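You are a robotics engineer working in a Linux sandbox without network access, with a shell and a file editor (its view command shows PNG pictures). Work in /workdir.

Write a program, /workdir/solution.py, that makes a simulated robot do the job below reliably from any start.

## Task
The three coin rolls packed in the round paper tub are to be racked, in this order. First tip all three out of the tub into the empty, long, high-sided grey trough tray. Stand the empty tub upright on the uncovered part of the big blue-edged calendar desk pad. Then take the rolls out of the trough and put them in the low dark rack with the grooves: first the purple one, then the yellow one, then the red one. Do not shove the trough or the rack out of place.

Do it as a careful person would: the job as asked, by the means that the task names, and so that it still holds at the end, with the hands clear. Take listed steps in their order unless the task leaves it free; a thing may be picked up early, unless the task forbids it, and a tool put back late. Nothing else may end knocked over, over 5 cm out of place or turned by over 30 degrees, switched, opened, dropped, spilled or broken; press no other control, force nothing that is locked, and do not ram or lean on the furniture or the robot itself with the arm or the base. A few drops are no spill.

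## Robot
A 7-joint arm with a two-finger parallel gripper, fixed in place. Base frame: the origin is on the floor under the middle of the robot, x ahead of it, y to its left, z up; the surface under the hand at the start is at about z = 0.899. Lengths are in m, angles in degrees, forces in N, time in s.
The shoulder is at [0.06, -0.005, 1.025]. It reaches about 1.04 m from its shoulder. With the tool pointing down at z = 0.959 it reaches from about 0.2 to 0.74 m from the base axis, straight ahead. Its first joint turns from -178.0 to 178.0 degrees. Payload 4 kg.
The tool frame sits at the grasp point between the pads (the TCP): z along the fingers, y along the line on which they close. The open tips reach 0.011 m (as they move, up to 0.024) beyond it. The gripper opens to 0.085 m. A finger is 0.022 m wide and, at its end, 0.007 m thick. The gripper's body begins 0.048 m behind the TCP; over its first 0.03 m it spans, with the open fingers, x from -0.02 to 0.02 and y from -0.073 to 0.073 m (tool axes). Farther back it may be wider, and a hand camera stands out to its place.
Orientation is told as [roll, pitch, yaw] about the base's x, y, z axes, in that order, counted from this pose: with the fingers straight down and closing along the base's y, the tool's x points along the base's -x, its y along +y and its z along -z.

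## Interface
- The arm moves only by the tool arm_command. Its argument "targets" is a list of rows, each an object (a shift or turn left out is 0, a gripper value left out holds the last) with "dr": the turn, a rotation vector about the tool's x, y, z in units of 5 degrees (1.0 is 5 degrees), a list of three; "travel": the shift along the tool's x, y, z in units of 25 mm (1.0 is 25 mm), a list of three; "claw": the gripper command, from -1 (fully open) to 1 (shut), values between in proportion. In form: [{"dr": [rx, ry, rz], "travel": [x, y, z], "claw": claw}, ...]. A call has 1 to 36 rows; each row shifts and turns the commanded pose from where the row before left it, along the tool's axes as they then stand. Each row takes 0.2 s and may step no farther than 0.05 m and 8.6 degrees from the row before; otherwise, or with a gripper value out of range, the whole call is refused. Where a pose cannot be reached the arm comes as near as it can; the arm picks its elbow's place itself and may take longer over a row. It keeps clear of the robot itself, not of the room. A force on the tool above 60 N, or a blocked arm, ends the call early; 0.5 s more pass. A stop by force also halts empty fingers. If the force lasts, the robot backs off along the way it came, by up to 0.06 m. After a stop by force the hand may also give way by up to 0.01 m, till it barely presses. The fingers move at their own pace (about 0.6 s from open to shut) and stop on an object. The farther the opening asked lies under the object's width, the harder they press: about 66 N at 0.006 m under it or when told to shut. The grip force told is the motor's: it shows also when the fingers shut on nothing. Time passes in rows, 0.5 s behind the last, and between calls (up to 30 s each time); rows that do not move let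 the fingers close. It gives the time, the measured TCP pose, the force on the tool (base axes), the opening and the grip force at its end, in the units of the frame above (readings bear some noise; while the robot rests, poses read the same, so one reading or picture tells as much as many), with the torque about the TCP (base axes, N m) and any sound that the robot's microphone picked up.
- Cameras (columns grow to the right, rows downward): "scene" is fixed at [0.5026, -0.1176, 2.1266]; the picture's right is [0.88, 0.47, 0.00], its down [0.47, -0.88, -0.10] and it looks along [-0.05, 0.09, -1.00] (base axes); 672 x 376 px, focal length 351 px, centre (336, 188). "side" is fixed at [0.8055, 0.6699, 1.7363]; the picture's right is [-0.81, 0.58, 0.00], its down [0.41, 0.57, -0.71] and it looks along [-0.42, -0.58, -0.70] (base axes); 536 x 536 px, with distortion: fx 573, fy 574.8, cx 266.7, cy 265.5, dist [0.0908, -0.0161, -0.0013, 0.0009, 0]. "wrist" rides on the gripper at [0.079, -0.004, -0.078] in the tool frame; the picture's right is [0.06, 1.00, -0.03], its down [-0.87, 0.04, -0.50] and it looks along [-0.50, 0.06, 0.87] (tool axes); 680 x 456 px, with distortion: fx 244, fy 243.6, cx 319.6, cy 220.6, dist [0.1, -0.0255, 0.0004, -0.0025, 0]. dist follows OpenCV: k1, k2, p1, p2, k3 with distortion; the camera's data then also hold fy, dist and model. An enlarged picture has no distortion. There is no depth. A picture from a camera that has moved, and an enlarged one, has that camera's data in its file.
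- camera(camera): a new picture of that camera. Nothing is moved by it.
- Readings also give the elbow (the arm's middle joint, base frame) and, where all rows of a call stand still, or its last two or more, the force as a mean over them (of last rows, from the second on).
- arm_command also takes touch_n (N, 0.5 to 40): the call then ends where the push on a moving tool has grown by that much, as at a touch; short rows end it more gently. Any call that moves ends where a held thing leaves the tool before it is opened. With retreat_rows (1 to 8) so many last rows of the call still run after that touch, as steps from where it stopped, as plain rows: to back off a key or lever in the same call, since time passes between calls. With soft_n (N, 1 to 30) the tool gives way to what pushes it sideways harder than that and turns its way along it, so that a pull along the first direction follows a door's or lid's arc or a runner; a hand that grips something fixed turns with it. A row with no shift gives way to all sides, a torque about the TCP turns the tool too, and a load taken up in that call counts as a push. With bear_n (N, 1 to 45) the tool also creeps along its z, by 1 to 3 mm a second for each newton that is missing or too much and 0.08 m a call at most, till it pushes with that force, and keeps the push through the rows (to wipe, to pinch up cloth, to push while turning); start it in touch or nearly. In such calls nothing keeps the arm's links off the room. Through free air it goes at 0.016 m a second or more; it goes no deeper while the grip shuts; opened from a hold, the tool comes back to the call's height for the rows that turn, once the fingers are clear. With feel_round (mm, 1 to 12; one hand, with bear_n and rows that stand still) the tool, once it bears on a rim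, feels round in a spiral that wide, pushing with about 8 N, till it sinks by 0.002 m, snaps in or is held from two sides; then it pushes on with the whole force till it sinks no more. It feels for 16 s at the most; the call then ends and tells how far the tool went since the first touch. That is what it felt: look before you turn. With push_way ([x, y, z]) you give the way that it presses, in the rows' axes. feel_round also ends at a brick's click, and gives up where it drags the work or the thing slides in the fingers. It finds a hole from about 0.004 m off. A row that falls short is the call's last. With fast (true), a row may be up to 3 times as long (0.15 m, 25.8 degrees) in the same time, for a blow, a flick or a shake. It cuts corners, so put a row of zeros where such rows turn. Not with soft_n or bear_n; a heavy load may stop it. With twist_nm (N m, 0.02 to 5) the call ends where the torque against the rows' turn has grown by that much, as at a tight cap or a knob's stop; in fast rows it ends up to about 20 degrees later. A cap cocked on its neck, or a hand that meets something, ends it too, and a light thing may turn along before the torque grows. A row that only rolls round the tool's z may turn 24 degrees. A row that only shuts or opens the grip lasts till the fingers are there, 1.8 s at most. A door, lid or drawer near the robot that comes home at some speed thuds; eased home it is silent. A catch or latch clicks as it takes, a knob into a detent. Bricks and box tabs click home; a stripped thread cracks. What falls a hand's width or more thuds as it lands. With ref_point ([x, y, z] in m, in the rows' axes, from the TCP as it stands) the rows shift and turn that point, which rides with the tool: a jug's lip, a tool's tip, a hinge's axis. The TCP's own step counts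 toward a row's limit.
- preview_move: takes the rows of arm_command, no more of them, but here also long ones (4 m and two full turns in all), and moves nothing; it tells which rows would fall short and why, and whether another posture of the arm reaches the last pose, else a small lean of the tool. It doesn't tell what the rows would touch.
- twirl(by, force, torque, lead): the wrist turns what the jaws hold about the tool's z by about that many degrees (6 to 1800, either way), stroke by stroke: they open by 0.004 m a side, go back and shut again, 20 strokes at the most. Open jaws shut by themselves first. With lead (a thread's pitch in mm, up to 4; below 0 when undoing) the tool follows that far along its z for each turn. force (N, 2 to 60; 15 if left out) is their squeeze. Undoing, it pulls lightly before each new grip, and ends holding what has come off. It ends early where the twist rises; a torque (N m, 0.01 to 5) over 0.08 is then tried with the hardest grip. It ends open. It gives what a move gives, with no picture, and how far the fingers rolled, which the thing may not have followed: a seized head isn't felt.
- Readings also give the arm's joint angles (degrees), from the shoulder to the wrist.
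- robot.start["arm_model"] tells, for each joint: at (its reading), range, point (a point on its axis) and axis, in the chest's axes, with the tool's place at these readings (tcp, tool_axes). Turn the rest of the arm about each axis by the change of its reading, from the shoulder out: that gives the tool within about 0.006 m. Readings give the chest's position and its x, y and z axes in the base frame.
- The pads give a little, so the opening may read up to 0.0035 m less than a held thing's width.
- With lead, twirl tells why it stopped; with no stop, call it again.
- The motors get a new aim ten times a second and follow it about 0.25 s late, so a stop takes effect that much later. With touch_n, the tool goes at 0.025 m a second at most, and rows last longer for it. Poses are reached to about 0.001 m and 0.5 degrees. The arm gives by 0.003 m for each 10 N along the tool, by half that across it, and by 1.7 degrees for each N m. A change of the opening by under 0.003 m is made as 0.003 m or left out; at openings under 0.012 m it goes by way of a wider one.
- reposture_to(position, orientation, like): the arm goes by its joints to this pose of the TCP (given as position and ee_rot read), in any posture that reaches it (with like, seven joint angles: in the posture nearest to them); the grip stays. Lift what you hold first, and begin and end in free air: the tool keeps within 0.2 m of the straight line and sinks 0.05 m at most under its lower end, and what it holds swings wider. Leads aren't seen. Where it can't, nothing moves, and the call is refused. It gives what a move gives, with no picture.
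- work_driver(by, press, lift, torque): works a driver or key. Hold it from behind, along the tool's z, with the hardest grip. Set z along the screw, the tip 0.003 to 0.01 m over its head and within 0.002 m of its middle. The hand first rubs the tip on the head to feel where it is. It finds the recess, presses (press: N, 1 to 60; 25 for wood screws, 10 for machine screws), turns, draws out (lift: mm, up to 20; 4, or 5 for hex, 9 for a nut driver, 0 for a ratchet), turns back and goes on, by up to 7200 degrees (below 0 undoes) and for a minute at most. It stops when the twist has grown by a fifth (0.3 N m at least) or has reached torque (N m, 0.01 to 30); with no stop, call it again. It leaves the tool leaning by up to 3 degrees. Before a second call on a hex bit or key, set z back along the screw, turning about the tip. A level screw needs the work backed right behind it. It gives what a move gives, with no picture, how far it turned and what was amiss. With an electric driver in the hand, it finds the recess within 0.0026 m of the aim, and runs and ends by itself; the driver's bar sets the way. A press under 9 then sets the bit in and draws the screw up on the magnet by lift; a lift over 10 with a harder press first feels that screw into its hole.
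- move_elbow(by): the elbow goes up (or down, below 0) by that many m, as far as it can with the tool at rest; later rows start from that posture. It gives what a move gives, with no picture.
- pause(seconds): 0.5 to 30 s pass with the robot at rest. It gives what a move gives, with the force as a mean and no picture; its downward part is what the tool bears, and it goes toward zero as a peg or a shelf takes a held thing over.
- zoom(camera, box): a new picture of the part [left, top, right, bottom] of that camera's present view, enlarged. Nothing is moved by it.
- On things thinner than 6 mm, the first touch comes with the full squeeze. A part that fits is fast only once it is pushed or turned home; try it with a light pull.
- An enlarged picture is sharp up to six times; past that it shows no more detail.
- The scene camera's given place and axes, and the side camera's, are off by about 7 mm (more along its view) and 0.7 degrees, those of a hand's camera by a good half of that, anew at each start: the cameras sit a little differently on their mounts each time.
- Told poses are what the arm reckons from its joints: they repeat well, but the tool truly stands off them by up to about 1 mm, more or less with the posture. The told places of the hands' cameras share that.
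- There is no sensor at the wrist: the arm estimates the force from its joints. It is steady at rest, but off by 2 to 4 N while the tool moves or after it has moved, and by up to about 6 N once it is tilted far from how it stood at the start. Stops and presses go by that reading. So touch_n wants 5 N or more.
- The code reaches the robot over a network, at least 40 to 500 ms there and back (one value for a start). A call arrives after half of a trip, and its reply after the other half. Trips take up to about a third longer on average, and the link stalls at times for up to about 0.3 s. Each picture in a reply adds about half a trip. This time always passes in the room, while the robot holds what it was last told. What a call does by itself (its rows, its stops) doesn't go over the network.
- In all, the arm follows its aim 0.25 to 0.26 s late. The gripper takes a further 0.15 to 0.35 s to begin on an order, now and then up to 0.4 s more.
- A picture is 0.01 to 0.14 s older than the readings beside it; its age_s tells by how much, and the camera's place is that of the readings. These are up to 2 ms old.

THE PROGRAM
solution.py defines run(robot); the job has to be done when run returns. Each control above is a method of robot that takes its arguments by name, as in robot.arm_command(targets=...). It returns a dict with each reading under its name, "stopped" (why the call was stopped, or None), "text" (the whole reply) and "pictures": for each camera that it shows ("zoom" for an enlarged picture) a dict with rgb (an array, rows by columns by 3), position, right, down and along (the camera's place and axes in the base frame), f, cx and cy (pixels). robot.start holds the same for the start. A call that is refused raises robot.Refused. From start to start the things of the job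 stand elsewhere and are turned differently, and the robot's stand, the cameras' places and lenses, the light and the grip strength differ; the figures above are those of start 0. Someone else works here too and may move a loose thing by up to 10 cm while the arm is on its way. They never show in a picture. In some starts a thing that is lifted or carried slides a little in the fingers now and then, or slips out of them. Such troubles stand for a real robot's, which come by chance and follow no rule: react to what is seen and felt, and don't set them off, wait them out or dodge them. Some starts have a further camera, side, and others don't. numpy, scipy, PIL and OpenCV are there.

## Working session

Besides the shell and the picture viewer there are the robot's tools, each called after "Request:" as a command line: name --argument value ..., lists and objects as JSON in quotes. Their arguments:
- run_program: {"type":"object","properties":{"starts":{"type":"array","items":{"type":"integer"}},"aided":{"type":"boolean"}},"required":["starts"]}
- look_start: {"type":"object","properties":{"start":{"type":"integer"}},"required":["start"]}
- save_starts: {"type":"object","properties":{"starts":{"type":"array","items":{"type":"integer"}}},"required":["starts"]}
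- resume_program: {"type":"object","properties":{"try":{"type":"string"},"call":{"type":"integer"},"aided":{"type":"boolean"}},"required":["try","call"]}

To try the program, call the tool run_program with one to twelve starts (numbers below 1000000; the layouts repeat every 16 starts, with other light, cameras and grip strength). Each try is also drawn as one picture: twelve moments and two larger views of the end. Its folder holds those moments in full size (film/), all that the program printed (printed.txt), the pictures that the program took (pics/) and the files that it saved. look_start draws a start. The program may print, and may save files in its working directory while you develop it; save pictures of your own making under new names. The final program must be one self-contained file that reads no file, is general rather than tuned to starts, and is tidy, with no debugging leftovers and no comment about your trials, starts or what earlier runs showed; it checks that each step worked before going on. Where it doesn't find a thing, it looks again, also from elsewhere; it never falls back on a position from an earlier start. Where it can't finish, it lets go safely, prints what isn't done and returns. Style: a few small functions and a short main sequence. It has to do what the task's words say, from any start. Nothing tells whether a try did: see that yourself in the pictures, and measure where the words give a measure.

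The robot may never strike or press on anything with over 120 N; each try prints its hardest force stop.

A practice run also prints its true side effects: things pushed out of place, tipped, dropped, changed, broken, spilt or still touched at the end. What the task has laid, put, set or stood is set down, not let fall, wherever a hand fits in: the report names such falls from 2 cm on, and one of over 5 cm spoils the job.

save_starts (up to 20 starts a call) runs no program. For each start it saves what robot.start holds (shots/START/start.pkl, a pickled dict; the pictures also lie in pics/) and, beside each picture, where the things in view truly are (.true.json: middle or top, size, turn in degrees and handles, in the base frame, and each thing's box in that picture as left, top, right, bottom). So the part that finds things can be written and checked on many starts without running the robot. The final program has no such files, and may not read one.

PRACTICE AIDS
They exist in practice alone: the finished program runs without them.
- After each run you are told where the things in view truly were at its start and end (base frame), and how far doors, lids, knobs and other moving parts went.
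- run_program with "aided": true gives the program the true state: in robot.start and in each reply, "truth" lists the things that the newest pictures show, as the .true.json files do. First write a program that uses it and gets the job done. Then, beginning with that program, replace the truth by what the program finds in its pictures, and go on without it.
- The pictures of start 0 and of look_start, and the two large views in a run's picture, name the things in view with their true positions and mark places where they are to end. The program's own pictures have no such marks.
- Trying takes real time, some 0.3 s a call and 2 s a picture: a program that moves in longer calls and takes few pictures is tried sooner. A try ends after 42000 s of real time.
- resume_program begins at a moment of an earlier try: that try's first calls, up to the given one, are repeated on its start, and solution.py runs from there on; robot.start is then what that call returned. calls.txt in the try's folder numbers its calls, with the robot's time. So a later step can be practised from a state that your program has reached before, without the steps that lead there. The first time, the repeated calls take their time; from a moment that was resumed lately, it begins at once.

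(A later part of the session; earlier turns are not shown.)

```bash
cd /workdir && cat dev/main.py | sed -n 1,420p
```

```text
"""Tip three coin rolls from a tub into a trough, stand the tub on the desk pad, rack the rolls.

Lengths are in metres and angles in degrees. A pose is (position, rotation matrix) of the tool.
"""
import itertools
from collections import namedtuple

import cv2
import numpy as np
from scipy.optimize import least_squares
from scipy.spatial.transform import Rotation as Rot

Thing = namedtuple("Thing", "name length width height least_match")
Kind = namedtuple("Kind", "name length radius hues saturation")
Place = namedtuple("Place", "foot yaw")
Roll = namedtuple("Roll", "kind centre axis")
Style = namedtuple("Style", "endwise firm leans shifts depths plays")
Grasp = namedtuple("Grasp", "pose opening width endwise held firm")

TUB = Thing("tub", 0.105, 0.105, 0.069, 1.45)
TROUGH = Thing("trough", 0.300, 0.142, 0.049, 1.8)
TROUGH_MOUTH = TROUGH._replace(length=0.294, width=0.136)
RACK = Thing("rack", 0.300, 0.125, 0.018, 2.1)
KINDS = (Kind("purple", 0.057, 0.0130, (-112, -40), 0.135),
         Kind("yellow", 0.060, 0.0117, (32, 80), 0.22),
         Kind("red", 0.069, 0.0107, (-30, 30), 0.28))
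WALL, FLOOR, PAD, RIB, GROOVE = 0.003, 0.004, 0.003, 0.012, 0.037
ROUGH_COUNTER, FLYING_LEVEL, CARRYING_HEIGHT = 0.9, 1.12, 0.092
LOW_LIFT, HIGH_LIFT = 0.055, 0.1  # a tub that sags in the fingers still clears the counter, and the trough
UP = np.array([0.0, 0.0, 1.0])
SHOULDER = np.array([0.06, 0.0, 1.025])
DOWN = np.diag([-1.0, 1.0, -1.0])
CELL = 0.003


class Trouble(Exception):
    """A step of the job cannot be done."""


def best_first(options):
    return [option for _, option in sorted(options, key=lambda pair: -pair[0])]


# ---------------------------------------------------------------- geometry

def heading(angle):
    return np.array([np.cos(np.radians(angle)), np.sin(np.radians(angle)), 0.0])


def bearing(v):
    return np.degrees(np.arctan2(v[1], v[0]))


def wrap(angle, low=-180, span=360):
    return (angle - low) % span + low


def heading_towards(angle, v):
    """The heading at that angle or its opposite, whichever is nearer to v."""
    return heading(wrap(angle, bearing(v) - 90, 180))


def turn(axis, angle):
    return Rot.from_rotvec(angle * np.asarray(axis, float), degrees=True).as_matrix()


def at_height(p, z):
    return np.array([p[0], p[1], z])


def apart(a, b):
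    return np.linalg.norm((a - b)[..., :2], axis=-1)


def raised(pose, by):
    return pose[0] + by * UP, pose[1]


def backed(pose, by):
    return pose[0] - by * pose[1][:, 2], pose[1]


def placed(points, pose):
    return points @ pose[1].T + pose[0]


def bringing(held, target, R):
    """The pose with rotation R that brings a point, given in the tool's frame, to target."""
    return target - R @ held, R


def local(points, place):
    return (points - place.foot) @ turn(UP, place.yaw)


def same_place(a, b):
    return apart(a.foot, b.foot) < 0.009 and abs(wrap(a.yaw - b.yaw, -90, 180)) < 2.3


def azimuth(p):
    return bearing(p - SHOULDER)


def leaning(R):
    """The rotation vector that takes the tool from pointing straight down to pointing as R does."""
    axis = np.cross(-UP, R[:, 2])
    return axis * np.arctan2(np.linalg.norm(axis), -R[2, 2]) / (np.linalg.norm(axis) + 1e-12)


def wrist_angle(pose):
    p, R = pose
    return wrap(bearing(Rot.from_rotvec(-leaning(R)).apply(R[:, 0])) - azimuth(p))


def path(start, goal):
    """Poses on the straight line from start to goal that do not wind up the wrist."""
    a, b = (np.r_[p, wrist_angle((p, R)), leaning(R)] for p, R in (start, goal))
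    return [(x[:3], Rot.from_rotvec(x[4:]).as_matrix() @ turn(UP, azimuth(x[:3]) + x[3] - 180) @ DOWN)
            for x in np.linspace(a, b, int(abs(b[3] - a[3]) / 45) + 2)[1:]]


def level_path(start, goal, held):
    """Poses up to goal that turn only about the upright, while the held point goes on a straight line."""
    spin = wrist_angle(goal) + azimuth(goal[0]) - wrist_angle(start) - azimuth(start[0])
    steps = np.linspace(np.r_[placed(held, start), 0], np.r_[placed(held, goal), spin], int(abs(spin) / 29) + 2)
    return [bringing(held, x[:3], turn(UP, x[3]) @ start[1]) for x in steps[1:-1]] + [goal]


def aloft(pose):
    """The pose drawn in to an easy reach and raised clear of all that stands on the counter."""
    p, R = pose
    return at_height(SHOULDER + min(apart(p, SHOULDER), 0.58) * heading(azimuth(p)), max(p[2], FLYING_LEVEL)), R


# ---------------------------------------------------------------- the arm

class Arm:
    """Moves the tool through poses in the base frame."""

    def __init__(self, robot):
        self.robot, self.reply, self.holding = robot, robot.start, False
        self.pose = self.taken_at = self.measured()

    def went_through(self, reply):
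        self.reply = reply
        self.holding &= (reply["grip_width"] > 0.002 and reply["grasp_force"] > 3
                         and "left the tool" not in (reply["stopped"] or ""))
        return not reply["stopped"]

    def measured(self):
        rotation = Rot.from_euler("xyz", self.reply["ee_rot"], degrees=True).as_matrix()
        return np.array(self.reply["position"]), rotation @ DOWN

    def rows(self, way, step, angle):
        (p, R), rows = self.pose, []
        for q, Q in way:
            spin = Rot.from_matrix(R.T @ Q).as_rotvec(degrees=True)
            count = int(max(np.linalg.norm(q - p) / step, np.linalg.norm(spin) / angle)) + 1
            for _ in range(count):
                rows.append({"dr": (spin / count / 5).tolist(),
                             "travel": (R.T @ (q - p) / count / 0.025).tolist()})
                R = R @ turn(spin, 1 / count)
            p, R = q, Q
        return rows

    def preview(self, way):
        return self.robot.preview_move(targets=self.rows(way, 9, 999))["text"]

    def reaches(self, way):
        return "fall short" not in self.preview(way)

    def follow(self, way, step=0.035, angle=7, **options):
        """Go through the poses; tells whether the last one was reached."""
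        rows = self.rows(way, step, angle)
        for i in range(0, len(rows), 36):
            if not self.went_through(self.robot.arm_command(targets=rows[i:i + 36], **options)):
                break
        arrived = not self.reply["stopped"] and np.linalg.norm(self.measured()[0] - way[-1][0]) < 0.006
        self.pose = way[-1] if arrived else self.measured()
        return arrived

    def feel(self, pose):
        """Go gently to the pose or to the first touch; tells how far short of it the tool is."""
        self.follow([pose], step=0.01, touch_n=8)
        return np.linalg.norm(self.pose[0] - pose[0])

    def rise(self, z):
        if self.pose[0][2] < z - 0.002:
            self.follow([raised(self.pose, z - self.pose[0][2])], step=0.02)

    def swing(self, pose):
        """Go high through the air to the pose, if it can be by the joints, which leaves the elbow up."""
        self.follow([aloft(self.pose)])
        self.rise(FLYING_LEVEL - 0.01)
        try:
            self.went_through(self.robot.reposture_to(
                position=pose[0].tolist(), like=[azimuth(pose[0]), 20, 0, 80, 0, 90, wrist_angle(pose)],
                orientation=Rot.from_matrix(pose[1] @ DOWN).as_euler("xyz", degrees=True).tolist()))
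            self.pose = self.measured()
        except self.robot.Refused:
            pass

    def fly(self, pose):
        """Go to the pose from above; tells whether that worked."""
        if "no clear posture" in self.preview(path(self.pose, pose)):
            return False
        self.swing(aloft(pose))
        way = path(self.pose, aloft(pose)) + [pose]
        return self.reaches(way) and self.follow(way)

    def set_fingers(self, width):
        self.went_through(self.robot.arm_command(targets=[{"claw": max(float(1 - width / 0.0425), -1)}]))

    def open(self, width):
        self.holding = False
        self.set_fingers(width)

    def close(self, width=0.0):
        """Close the fingers, at most to width; gives the width of what they hold, or 0."""
        self.holding, self.taken_at = True, self.pose
        self.set_fingers(width)
        return self.reply["grip_width"] * self.holding

    def carry(self, way, **options):
        """Follow the way only as long as the hand holds something."""
        if not self.holding:
            return False
        arrived = self.follow(way, **options)
        if not self.holding:
            print(f"What the hand held slipped out at {self.reply['clock']:.0f} s.")
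        return arrived

    def set_down(self, pose, gently_from):
        """Lower what is held until it touches, about at the pose, and let go; False if it was lost before."""
        if self.carry([raised(pose, gently_from)]) or self.holding:
            self.feel(raised(pose, -0.004))
        kept = self.holding
        self.open(self.reply["grip_width"] + 0.011)
        return kept

    def put_back(self, held):
        above = at_height(self.taken_at[0], self.pose[0][2]), self.taken_at[1]
        self.carry(level_path(self.pose, above, held), step=0.025)
        self.set_down(self.taken_at, LOW_LIFT)


# ---------------------------------------------------------------- pictures

class View:
    """A picture with its camera; mount is a shift and a turn that correct the camera's data."""

    def __init__(self, picture, mount=np.zeros(6), on_hand=True):
        axes = np.array([picture["right"], picture["down"], picture["along"]]).T
        self.picture, self.on_hand = picture, on_hand
        self.origin = np.array(picture["position"]) + axes @ mount[:3]
        self.axes = axes @ Rot.from_rotvec(mount[3:]).as_matrix()
        self.lens = np.array([[picture["f"], 0, picture["cx"]],
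                              [0, picture.get("fy", picture["f"]), picture["cy"]], [0, 0, 1.0]])
        self.dist = np.array(picture.get("dist", np.zeros(5)), float)

    def image(self):
        return np.log(self.picture["rgb"].astype(np.float32) + 12)

    def sample(self, points):
        """Log colours at a 2D array of points; NaN outside the picture and behind the fingers."""
        x, y, depth = np.moveaxis((points - self.origin) @ self.axes, -1, 0)
        x, y = x / depth, y / depth
        k1, k2, p1, p2, _ = self.dist
        r = x * x + y * y
        u = x * (1 + k1 * r + k2 * r * r) + 2 * p1 * x * y + p2 * (r + 2 * x * x)
        v = y * (1 + k1 * r + k2 * r * r) + 2 * p2 * x * y + p1 * (r + 2 * y * y)
        hidden = (depth < 0) | (r > 3) | (self.on_hand & (y > 0.27))
        u = np.where(hidden, -9, u * self.lens[0, 0] + self.lens[0, 2]).astype(np.float32)
        v = np.where(hidden, -9, v * self.lens[1, 1] + self.lens[1, 2]).astype(np.float32)
        return cv2.remap(self.image(), u, v, cv2.INTER_LINEAR, borderValue=(np.nan,) * 3)

    def flat(self, points):
        """Coordinates of points in the ideal picture of focal length 1."""
        inner = (points - self.origin) @ self.axes
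        return inner[:, :2] / inner[:, 2:]

    def on_plane(self, flat, z):
        rays = np.c_[flat, np.ones(len(flat))] @ self.axes.T
        return self.origin + rays * ((z - self.origin[2]) / rays[:, 2])[:, None]


def appearance(image):
    """Brightness, hue and saturation of log colours, all relative to the light surfaces."""
    light = image.mean(-1)
    tint = image - light[..., None]
    usable = image.max(-1) < np.log(262)
    level = np.percentile(light[usable], 75)
    red, green, blue = np.moveaxis(tint - np.median(tint[usable & (light > level - 0.3)], axis=0), -1, 0)
    a, b = 0.816 * (red - (green + blue) / 2), 0.707 * (green - blue)
    return light - level, np.degrees(np.arctan2(b, a)), np.hypot(a, b)


def top_view(views, centre, half, cell=CELL):
    """A level grid of points round centre and the log colours that the views show there."""
    xs, ys = (np.arange(-h, h, cell) for h in half)
    points = centre + np.stack(np.meshgrid(xs, ys, [0.0], indexing="ij"), -1)[:, :, 0]
    image = views[0].sample(points)
    for view in views[1:]:
        image = np.where(np.isnan(image), view.sample(points), image)
    return points, image


def blur(image, sigma, unseen=0.0):
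    return cv2.GaussianBlur(np.nan_to_num(image, nan=unseen).astype(np.float32), (0, 0), sigma)


def blobs(mask):
    """The connected parts of a mask, as arrays of (row, column), largest first."""
    count, labels, stats, _ = cv2.connectedComponentsWithStats(mask.astype(np.uint8))
    order = 1 + np.argsort(-stats[1:count, cv2.CC_STAT_AREA])
    return [np.argwhere(labels == i) for i in order[:10] if stats[i, cv2.CC_STAT_AREA] > 20]


def outline(thing):
    """Points on a thing's rim and their outward normals, about the middle of its foot."""
    if thing is TUB:
        normals = np.array([heading(a) for a in range(0, 360, 3)])
        return normals * thing.width / 2, normals
    half = np.array([thing.length, thing.width]) / 2
    sides = [(half[k % 2] * heading(90 * k) + t * heading(90 * k + 90), heading(90 * k))
             for k in range(4) for t in np.arange(0.005 - half[1 - k % 2], half[1 - k % 2] - 0.004, CELL)]
    return tuple(np.array(part) for part in zip(*sides))


def search(thing, views, centre, half, avoid=()):
    """The best match of a thing's outline and inside near centre, off the discs to avoid: score and place."""
    points, image = top_view(views, centre + thing.height * UP, half)
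    light, hue, saturation = appearance(image)
    gx, gy = np.gradient(cv2.GaussianBlur(light, (0, 0), 0.6))
    power = gx * gx + gy * gy + 0.02 ** 2
    straight, slanted = blur((gx * gx - gy * gy) / power, 0.8), blur(2 * gx * gy / power, 0.8)
    around = 0.4 * ((light > -0.35) & (saturation < 0.2))
    if thing is TUB:
        inside = sum(np.minimum(8 * blur(coloured(kind, hue, saturation), 3), 1) for kind in KINDS)
        inside *= 0.05 if views[0].on_hand else 0.3
    elif thing is RACK:
        inside = 0.6 * ((light < -0.6) & (saturation < 0.2))
    else:
        inside = 0.6 * ((light > -0.9) & (saturation < 0.15)) - 0.5 * np.hypot(straight, slanted)
    allowed = np.all([np.isfinite(light)] + [apart(points, p) > radius for p, radius in avoid], axis=0)
    size = int(np.hypot(thing.length, thing.width) / 2 / CELL) + 7

    def gather(field, offsets, weights=1.0):
        kernel = np.zeros((2 * size + 1,) * 2, np.float32)
        np.add.at(kernel, tuple(np.round(offsets[:, :2] / CELL).astype(int).T + size), weights)
        return cv2.filter2D(field.astype(np.float32), -1, kernel / len(offsets), borderType=cv2.BORDER_CONSTANT)

    matches = []
    for yaw in [0] if thing is TUB else range(0, 180, 4):
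        rim, normals = (part @ turn(UP, yaw).T for part in outline(thing))
        nx, ny, _ = normals.T
        score = allowed * (gather(straight, rim, nx * nx - ny * ny) + gather(slanted, rim, 2 * nx * ny)
                           + gather(inside, np.vstack([0.15 * rim, 0.35 * rim, 0.55 * rim]))
                           + gather(around, rim + 0.015 * normals))
        best = np.unravel_index(score.argmax(), score.shape)
        matches.append((score[best], Place(at_height(points[best], centre[2]), yaw)))
    return max(matches, key=lambda match: match[0])


def refine(thing, view, place, steps=(0.0015, 0.0004)):
    """Shift a thing's outline onto the picture's edges: the place, and the share that is on one."""
    offsets = 0.0004 * np.arange(-60, 61)
    lit_rim = thing in (TUB, TROUGH_MOUTH)  # a sharp step from the shaded inner wall to the rim's top
    for step in steps:
        rim, normals = (part @ turn(UP, place.yaw).T for part in outline(thing))
        facing_away = ((view.origin - place.foot - rim) * normals).sum(1) < 0
        points = place.foot + rim + np.outer(facing_away | lit_rim, thing.height * UP)
        profiles = blur(view.sample(points[:, None] + offsets[:, None] * normals[:, None]).mean(-1), 1.5, np.nan)
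        reach = 3 if lit_rim else 7
        rise = np.roll(profiles, -reach, axis=1) - np.roll(profiles, reach, axis=1)
        contrast = rise.clip(0) / 2 if lit_rim else np.abs(rise) / 3
        votes = np.nan_to_num(contrast / (contrast + 0.1))
        moves = step * np.array(list(itertools.product(range(-7, 8), range(-7, 8), range(-4, 5))))
        moves[:, 2] *= 0 if thing is TUB else 8
        effects = np.c_[normals[:, :2], np.cross(rim, normals)[:, 2]]
        tally = votes[np.arange(len(rim)), np.clip(np.round(moves @ effects.T / 0.0004).astype(int) + 60, 0, 120)]
        best = tally.sum(1).argmax()
        place = Place(place.foot + np.r_[moves[best, :2], 0], place.yaw + np.degrees(moves[best, 2]))
    return place, np.mean(tally[best] > 0.25)


def pin_down(thing, view, place):
    """Refine a rough place and those that it is easily confused with; gives the best fit."""
    doubt, spacing = {TUB: (0.018, 60), TROUGH: (0.012, 180), RACK: (GROOVE, 180)}[thing]
    shifts = [0] + [doubt * heading(place.yaw + angle) for angle in range(0, 360, spacing)]
    fits = [refine(thing, view, place._replace(foot=place.foot + shift)) for shift in shifts]
    place, share = max(fits, key=lambda fit: fit[1])
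    return refine(TROUGH_MOUTH, view, place, (0.001, 0.0004)) if thing is TROUGH else (place, share)


def bare_pad_spot(views, centre, half):
    """A roomy point of the light, bare area that lies within a long blue edge, or None."""
    points, image = top_view(views, centre, half)
    light, hue, saturation = appearance(image)
    bare = (blur(light, 1, -2) > -0.3) & (saturation < 0.2)
    room = cv2.distanceTransform(np.pad(bare, 1).astype(np.uint8), cv2.DIST_L2, 5)[1:-1, 1:-1] * CELL
    areas = blobs(room > 0.07)
    for edge in blobs((saturation > 0.25) & (hue > -175) & (hue < -115)):
        gaps = [np.linalg.norm(area - edge.mean(0), axis=1).min() * CELL for area in areas]
        if np.ptp(edge, axis=0).max() * CELL > 0.16 and min(gaps, default=1) < 0.14:
            area = tuple(areas[np.argmin(gaps)].T)
            off_middle = apart(points[area], points[area].mean(0))
            return points[area][np.argmax(np.minimum(room[area], 0.1) - 0.2 * off_middle)]
    return None


def calibrate(pictures, spot):
    """The height of the printed surface round spot and the hand camera's mount, or None."""
    features = []
    for view in map(View, pictures):
        points, image = top_view([view], spot, (0.16, 0.16), 0.0007)
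        detail = image.mean(-1) - cv2.GaussianBlur(image.mean(-1), (0, 0), 6)
        keys, marks = cv2.SIFT_create(2500, contrastThreshold=0.02).detectAndCompute(
            np.clip(128 + 400 * np.nan_to_num(detail), 0, 255).astype(np.uint8), None)
        if len(keys) < 20:
```

```bash
cd /workdir && cat dev/main.py | sed -n 420,800p
```

```text
        if len(keys) < 20:
            return None
        where = points[0, 0] + 0.0007 * np.array([(key.pt[1], key.pt[0], 0) for key in keys])
        features.append((where, marks, view.flat(where)))
    pairs = []
    for (i, a), (j, b) in itertools.combinations(enumerate(features), 2):
        near = (apart(a[0][:, None], b[0]) < 0.035).astype(np.uint8)
        matches = [m[0] for m in cv2.BFMatcher().knnMatch(a[1], b[1], 2, mask=near)
                   if len(m) == 2 and m[0].distance < 0.7 * m[1].distance]
        pairs.append((i, a[2][[m.queryIdx for m in matches]], j, b[2][[m.trainIdx for m in matches]]))

    def misfit(x):
        views = [View(picture, x[1:]) for picture in pictures]
        gaps = [views[j].flat(views[i].on_plane(a, x[0])) - b for i, a, j, b in pairs]
        return np.r_[250 * np.vstack(gaps).ravel(), x[1:4] / 0.003, x[4:] / 0.004]

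    x = np.r_[spot[2], np.zeros(6)]
    for scale in (5, 1.5, 0.6):
        fit = least_squares(misfit, x, loss="cauchy", f_scale=scale, x_scale=1e-3)
        x = fit.x
    agreeing = (np.abs(fit.fun[:-6]).reshape(-1, 2).max(1, initial=0) < 1).sum()
    return (x[0], x[1:]) if agreeing >= 40 else None


def coloured(kind, hue, saturation):
    return (saturation > kind.saturation) & (hue > kind.hues[0]) & (hue < kind.hues[1])


def patches(kind, view):
    """The areas of a picture that have a roll's colour, as flat coordinates."""
    _, hue, saturation = appearance(blur(view.image(), 0.8))
    mask = cv2.morphologyEx(coloured(kind, hue, saturation).astype(np.uint8), cv2.MORPH_OPEN, np.ones((3, 3)))
    mask = cv2.morphologyEx(mask, cv2.MORPH_CLOSE, np.ones((5, 5)))
    return [cv2.undistortPoints(blob[:, None, ::-1].astype(float), view.lens, view.dist)[:, 0]
            for blob in blobs(mask) if len(blob) > 80]


def long_axis(points):
    return np.linalg.svd(points - points.mean(0), full_matrices=False)[2][0]


def fit_roll(kind, sightings, rest):
    """Fit a cylinder to (view, patch) pairs, level at height rest if it can: the roll, the share that fits."""
    directions = np.array([heading(a)[:2] for a in range(0, 360, 10)]).T
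    ring = np.radians(np.arange(0, 360, 6))[:, None]
    extents = [(patch @ directions).max(0) for _, patch in sightings]

    def roll_of(x, y, yaw, rise=0.0, pitch=0.0):
        return Roll(kind, rest * UP + np.array([x, y, rise]) / 1000, turn(heading(yaw - 90), pitch) @ heading(yaw))

    def misfit(numbers):
        _, centre, axis = roll_of(*numbers)
        side = heading(numbers[2] + 90)
        normals, gaps = np.cos(ring) * side + np.sin(ring) * np.cross(axis, side), []
        for (view, _), extent in zip(sightings, extents):
            front = kind.radius * normals[normals @ (view.origin - centre) > 0]
            ends = centre + np.vstack([front + axis * kind.length / 2, front - axis * kind.length / 2])
            gaps.append((extent - (view.flat(ends) @ directions).max(0)) * ((centre - view.origin) @ view.axes[:, 2]))
        gaps = 1000 * np.concatenate(gaps)
        return np.r_[np.where(gaps < 0, 0.6, 1.0) * gaps, numbers[3:] / 4]

    view, patch = sightings[0]
    seen = view.on_plane(patch, rest + kind.radius / 2)
    level, fits = np.r_[1000 * seen.mean(0)[:2], bearing(long_axis(seen))], []
    foot = view.on_plane(patch, rest + kind.length / 2).mean(0)
    standing = np.r_[1000 * foot[:2], level[2], 1000 * (kind.length / 2 - kind.radius), 90]
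    for numbers in (level, np.r_[level, 0, 0], standing):
        for scale in (3, 1):
            fit = least_squares(misfit, numbers, loss="cauchy", f_scale=scale)
            numbers = fit.x
        if roll_of(*numbers).centre[2] > rest - 0.003:
            fits.append((roll_of(*numbers), np.mean(np.abs(fit.fun) < 1.5)))
    return max(fits, key=lambda fit: fit[1] + 0.2 * (fit is fits[0]))


# ---------------------------------------------------------------- the workplace

class Workplace:
    """The arm, its cameras and what they have found."""

    def __init__(self, robot):
        self.robot, self.arm = robot, Arm(robot)
        self.counter, self.mount, self.places, self.rolls = ROUGH_COUNTER, np.zeros(6), {}, {}
        self.pad, self.pinch, self.missed, self.slides = None, None, [], 0
        self.first_view = View(robot.start["pictures"]["scene"], on_hand=False)
        (p, R), wrist = self.arm.pose, robot.start["pictures"]["wrist"]
        self.camera = R.T @ (wrist["position"] - p)
        self.squint = np.degrees(np.arcsin(-R[:, 0] @ wrist["along"])) - 12

    def view(self, camera="wrist"):
        picture = self.robot.camera(camera=camera)["pictures"][camera]
        return View(picture, self.mount) if camera == "wrist" else View(picture, on_hand=False)

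    def look(self, target, yaw, distance=0.22, slant=0):
        """A hand picture of target, from above or slanting along yaw, or as nearly so as can be."""
        self.arm.rise(self.counter + 0.11)
        outward = np.cross(heading(azimuth(target)), UP)
        for lean, side in itertools.product((0, 12, 24, 36), (0, 180)):
            frame = turn(outward, lean) @ turn(UP, yaw + side) @ turn([0, -1, 0], slant)
            R = frame @ DOWN @ turn([0, 1, 0], self.squint)
            if self.arm.fly(bringing(self.camera, target + distance * frame[:, 2], R)):
                return self.view()
        raise Trouble("the hand camera cannot get over the place to be looked at")

    def overviews(self):
        """Sets of views that cover the counter, each from somewhere else, with the area covered."""
        area = np.array([0.45, 0.0, self.counter]), (0.4, 0.85)
        yield [self.view("scene")], *area
        yield [self.look(at_height(SHOULDER + 0.48 * heading(angle), self.counter), angle - 180, 0.34)
               for angle in (50, 15, -20, -55)], *area
        yield [self.view("scene")], *area

    def best_match(self, thing, views, *area):
        """The likeliest place in the views or in the first picture, where the arm hid other parts."""
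        return max((search(thing, v, *area) for v in (views, [self.first_view])), key=lambda match: match[0])[1]

    def ruled_out(self, thing):
        """Discs (middle, radius) round what could be mistaken for the thing."""
        return [(self.pad, 0.18)] if thing is TROUGH else []

    def match_near(self, thing, place, distance):
        """Look down on a place: the picture, and the score and place of the thing's best match round there."""
        outward = azimuth(place.foot)
        yaw = outward - 50 if thing is TUB else wrap(place.yaw + 90, outward - 270, 180)
        view = self.look(at_height(place.foot, self.counter + thing.height), yaw, distance)
        half = (0.12 + thing.length / 2,) * 2
        return view, *search(thing, [view], at_height(place.foot, self.counter), half, self.ruled_out(thing))

    def guesses(self, thing):
        """Likely places of a thing: where it last was, the best match round there, then those in overviews."""
        if thing in self.places:
            yield self.places[thing]
            yield self.match_near(thing, self.places[thing], 0.34)[2]
        for views, centre, half in self.overviews():
            avoid = self.ruled_out(thing)
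            if thing is TROUGH:
                avoid.append((self.best_match(RACK, views, centre, half).foot, 0.06))
            for _ in range(2):
                place = self.best_match(thing, views, centre, half, avoid)
                avoid.append((place.foot, 0.06))
                yield place

    def locate(self, thing):
        """Find a thing from close above and note its place; gives the picture."""
        for attempt, guess in enumerate(self.guesses(thing)):
            for _ in range(3):
                view, score, rough = self.match_near(thing, guess, (0.19 if thing is TUB else 0.22) + 0.01 * attempt)
                place, share = pin_down(thing, view, rough)
                if score + share < thing.least_match:
                    break
                if apart(place.foot, guess.foot) < 0.04:
                    self.places[thing] = place
                    return view
                guess = place
        raise Trouble(f"the {thing.name} was not found")

    def still_there(self, thing):
        """Whether a hand picture from here shows the thing's edges where it was found."""
        view, place = self.view(), self.places[thing]
        least = 0.5 if thing is TUB else 0.25
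        if thing is TROUGH:  # mostly hidden by the held tub, so no place nearby may fit better
            least = max(least, 0.9 * refine(thing, view, place)[1])
        return refine(thing, view, place, steps=[0.0007])[1] > least

    def pad_spots(self):
        """A bare spot of the desk pad from each overview that shows one."""
        for views, centre, half in self.overviews():
            spot = bare_pad_spot(views, centre + PAD * UP, half)
            if spot is not None:
                yield spot
        raise Trouble("the desk pad was not found")

    def survey(self):
        """Take the counter's height and the hand camera's mount from the desk pad's print."""
        looks = ((-215, 0.05, 0.2, -5), (-130, 0, 0.31, 12), (-45, -0.03, 0.25, 38))
        for spot in self.pad_spots():
            outward = azimuth(spot)
            result = calibrate([self.look(spot + shift * heading(outward), outward + side, distance, slant).picture
                                for side, shift, distance, slant in looks], spot)
            if result:
                self.counter, self.mount, self.pad = result[0] - PAD, result[1], spot
                return

    def holder(self, point):
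        """The tray that a point lies over, or None."""
        for tray in (TROUGH, RACK):
            if tray in self.places and beyond(tray, self.places[tray], point) < 0:
                return tray
        return None

    def rest(self, kind, point):
        """The height of the middle of a roll that lies flat at point."""
        return self.counter + kind.radius + (FLOOR if self.holder(point) else 0)

    def sighting(self, kind, view, near, within):
        """The largest patch of a roll's colour that lies within some distance of near, or None."""
        for patch in patches(kind, view):
            if apart(view.on_plane(patch, near[2]).mean(0), near) < within:
                return view, patch
        return None

    def note_rolls(self, view, near):
        """Note the rolls that a picture shows in the same tray as near, or else close to it."""
        tray, sightings = self.holder(near), {}
        for kind in KINDS:
            for patch in patches(kind, view):
                where = view.on_plane(patch, self.counter + 0.02).mean(0)
                if self.holder(where) is tray and (tray or apart(where, near) < 0.08):
                    roll, share = fit_roll(kind, [(view, patch)], self.rest(kind, where))
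                    if share > (0.3 if tray else 0.75):
                        self.rolls[kind], sightings[kind] = roll, (view, patch)
                        break
        return sightings

    def roll_guesses(self, kind):
        """Where a roll last was, the two trays, then wherever its colour has newly appeared."""
        if kind in self.rolls:
            yield self.rolls[kind].centre
        yield self.places[TROUGH].foot
        yield self.places[RACK].foot
        for views, centre, half in self.overviews():
            (points, now), (_, before) = (top_view(v, centre + 0.02 * UP, half) for v in (views, [self.first_view]))
            old = blur(coloured(kind, *appearance(before)[1:]), 2 + 4 * views[0].on_hand) > 0.05
            for blob in blobs(coloured(kind, *appearance(now)[1:]) & ~old)[:3]:
                yield points[tuple(blob.T)].mean(0)

    def find_roll(self, kind):
        """Look until a roll is seen; gives the sightings of it and its neighbours."""
        for guess in self.roll_guesses(kind):
            tray = self.holder(guess)
            view = self.locate(tray) if tray else self.look(guess, azimuth(guess) - 180)
            sightings = self.note_rolls(view, self.places[tray].foot if tray else guess)
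            if kind in sightings:
                return sightings
        raise Trouble(f"the {kind.name} roll was not found")

    def besides(self, kind):
        return [roll for roll in self.rolls.values() if roll.kind is not kind]

    def is_racked(self, kind):
        roll, rack = self.rolls[kind], self.places[RACK]
        along, across, _ = local(roll.centre, rack)
        return (self.holder(roll.centre) is RACK and abs(roll.axis @ heading(rack.yaw)) < 0.2 and abs(across) < 0.035
                and abs(along % GROOVE - GROOVE / 2) < 0.011)

    def misses(self, pose):
        """How often a step has failed with the hand posed much like this."""
        return sum(abs(pose[1][:, 1] @ other[1][:, 1]) > 0.9
                   and np.linalg.norm(backed(pose, 0.1)[0] - backed(other, 0.1)[0]) < 0.02 for other in self.missed)

    def clearance(self, points, target, rolls=()):
        """How far points stay from the counter, trays and rolls, coming down beside target."""
        gaps = [points[:, 2] - self.counter - (FLOOR if self.holder(target) else 0)]
        for tray in {TROUGH, RACK} & set(self.places):
            along, _, height = local(points, self.places[tray]).T
            out = beyond(tray, self.places[tray], points)
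            gaps.append(np.maximum(-out - WALL if self.holder(target) is tray else out, height - tray.height))
            if tray is RACK and self.holder(target) is RACK:
                gaps.append(np.maximum(np.abs(wrap(along, -GROOVE / 2, GROOVE)) - WALL / 2, height - RIB))
        for kind, centre, axis in rolls:
            along = (points - centre) @ axis
            off = points - centre - np.outer(along, axis)
            off[:, 2] = np.maximum(off[:, 2], 0)
            gaps.append(np.maximum(np.abs(along) - kind.length / 2, np.linalg.norm(off, axis=1) - kind.radius))
        return np.min(gaps)


def beyond(tray, place, points):
    """How far points lie outside a tray's outline (negative inside)."""
    return (np.abs(local(points, place)[..., :2]) - [tray.length / 2, tray.width / 2]).max(-1)


# ---------------------------------------------------------------- the hand's shape

def fingertip(width):
    """How far the fingertips reach beyond the TCP at an opening."""
    return np.sqrt(0.0575 ** 2 - (width / 2 - 0.0057) ** 2) - 0.033


def fingers(width):
    sections = [(0, 0.0075, 0.011)] + [(back, 0.0145, 0.011) for back in (0.007, 0.015, 0.023, 0.031, 0.039)]
    sections += [(0.043, 0.023, 0.0195), (0.05, 0.034, 0.0195)]
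    return np.array([(x * half, side * (width / 2 + y * thick), fingertip(width) - back)
                     for back, thick, half in sections
                     for x in (-1, -0.5, 0, 0.5, 1) for y in (0, 0.5, 1) for side in (-1, 1)])


HAND_BODY = np.vstack([list(itertools.product(*box)) for box in (
    ((-0.02, 0.02), (-0.073, 0.073), (-0.048, -0.078)),
    ((0.07, 0.11), (-0.022, 0.022), (-0.078, -0.118)),
    ((-0.05, 0.04), (-0.045, 0.045), (-0.078, -0.115)),
    ((-0.05, 0.09), (-0.045, 0.045), (-0.15, -0.3)))])


# ---------------------------------------------------------------- the tub

def rim_pinch(slant):
    """The tool's pose that pinches the wall opposite the lip, in the rim's frame (x towards the lip)."""
    tangent = heading(90)
    up_wall = turn(tangent, -7) @ UP
    y = np.cross(tangent, up_wall)
    z = turn(y, slant) @ -up_wall
    x = np.cross(y, z)
    corner = 0.049 * heading(180) - 0.031 * up_wall + 0.001 * tangent
    return corner + 0.011 * x - fingertip(0) * z, np.c_[x, y, z]


def holding(pinch, rim, rotation):
    """The tool's pose when the pinched tub has its rim's middle at rim, turned by rotation."""
    return rim + rotation @ pinch[0], rotation @ pinch[1]


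def rim_in_hand(pinch):
    """The middle of the pinched tub's rim, in the tool's frame."""
    return -pinch[0] @ pinch[1]


def pouring_way(work, pinch, veer):
    """Poses that tip the tub over its lip, as low in the trough as is clear of the walls."""
    trough = work.places[TROUGH]
    direction = wrap(trough.yaw, -150, 90)
    lengthwise = abs(wrap(direction - trough.yaw, -90, 180)) < 45
    aim = trough.foot + 0.05 * heading(direction)
    run_ups = (0.07, 0.07, 0.095, 0.12) if lengthwise else (0.05, 0.05, 0.058, 0.065)
    lows = (HIGH_LIFT + TUB.height, 0.135, 0.085, 0.03)
    shell = np.array([(0.056 - 0.2 * depth) * heading(a) - depth * UP
                      for a in range(0, 360, 10) for depth in np.linspace(0, TUB.height, 12)])
    way = []
    for tilt in (0, 20, 40, 60, 72, 82, 90, 97, 107, 115):
        rotation = turn(UP, direction + veer) @ turn([0, 1, 0], tilt)
        lip = aim - heading(direction + veer) * np.interp(tilt, (0, 85, 100, 115), run_ups)
        for height in np.arange(np.interp(tilt, (0, 30, 60, 82), lows), 0.2, 0.002):
            rim = lip + height * UP - TUB.width / 2 * rotation[:, 0]
            pose = holding(pinch, rim, rotation)
            solid = np.vstack([placed(shell, (rim, rotation)), placed(np.vstack([fingers(0), HAND_BODY]), pose)])
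            if work.clearance(solid, trough.foot) > 0.008:
                break
        way.append(pose)
    return way


def pours(work, pinches):
    """The pinches with ways of tipping; last come those that fold the wrist up to the shoulder or have failed."""
    options = []
    for pinch, veer in itertools.product(pinches, (0, 10, -10)):
        way = pouring_way(work, pinch, veer)
        stretch = min(np.linalg.norm(backed(pose, 0.31)[0] - SHOULDER) for pose in way)
        if stretch > 0.265:
            options.append((min(stretch, 0.3) - 0.05 * work.misses(way[3]), (pinch, way)))
    return best_first(options)


def packing(work, view, foot):
    """The bearing of the rolls that lie in the tub, or None if it is empty."""
    inside, total = foot + 0.025 * UP, 0j
    for kind in KINDS:
        sighting = work.sighting(kind, view, inside, 0.04)
        if sighting:
            seen = view.on_plane(sighting[1], inside[2])
            total += np.sqrt(len(seen)) * np.exp(2j * np.radians(bearing(long_axis(seen))))
    return np.degrees(np.angle(total)) / 2 if total else None


def tub_plans(work, packed):
    """Ways to handle the tub, best first: the pinch, the pose that takes it, and the pour."""
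    foot = work.places[TUB].foot
    facing = azimuth(foot) - 40 if packed is None else wrap(packed + 90, azimuth(foot) - 130, 180)
    pinches = [rim_pinch(slant) for slant in (33, 41, 24, 15)]
    options = [(pinch, None) for pinch in pinches] if packed is None else pours(work, pinches)
    for skew, (pinch, way) in itertools.product((0, 180, -25, 25, -60, 60), options):
        pose = holding(pinch, foot + TUB.height * UP, turn(UP, facing + skew))
        if work.clearance(placed(np.vstack([fingers(0.019), HAND_BODY]), pose), foot) > 0.003:
            pour = way or [raised(pose, LOW_LIFT)] * 2
            yield pinch, pose, pour
            yield pinch, pose, pour[:-1]


def take_tub(work, packed):
    """Pinch the tub's wall, lift it a little and turn it for the pour; gives the pour, or None."""
    arm, foot = work.arm, work.places[TUB].foot
    arm.open(0.019)
```

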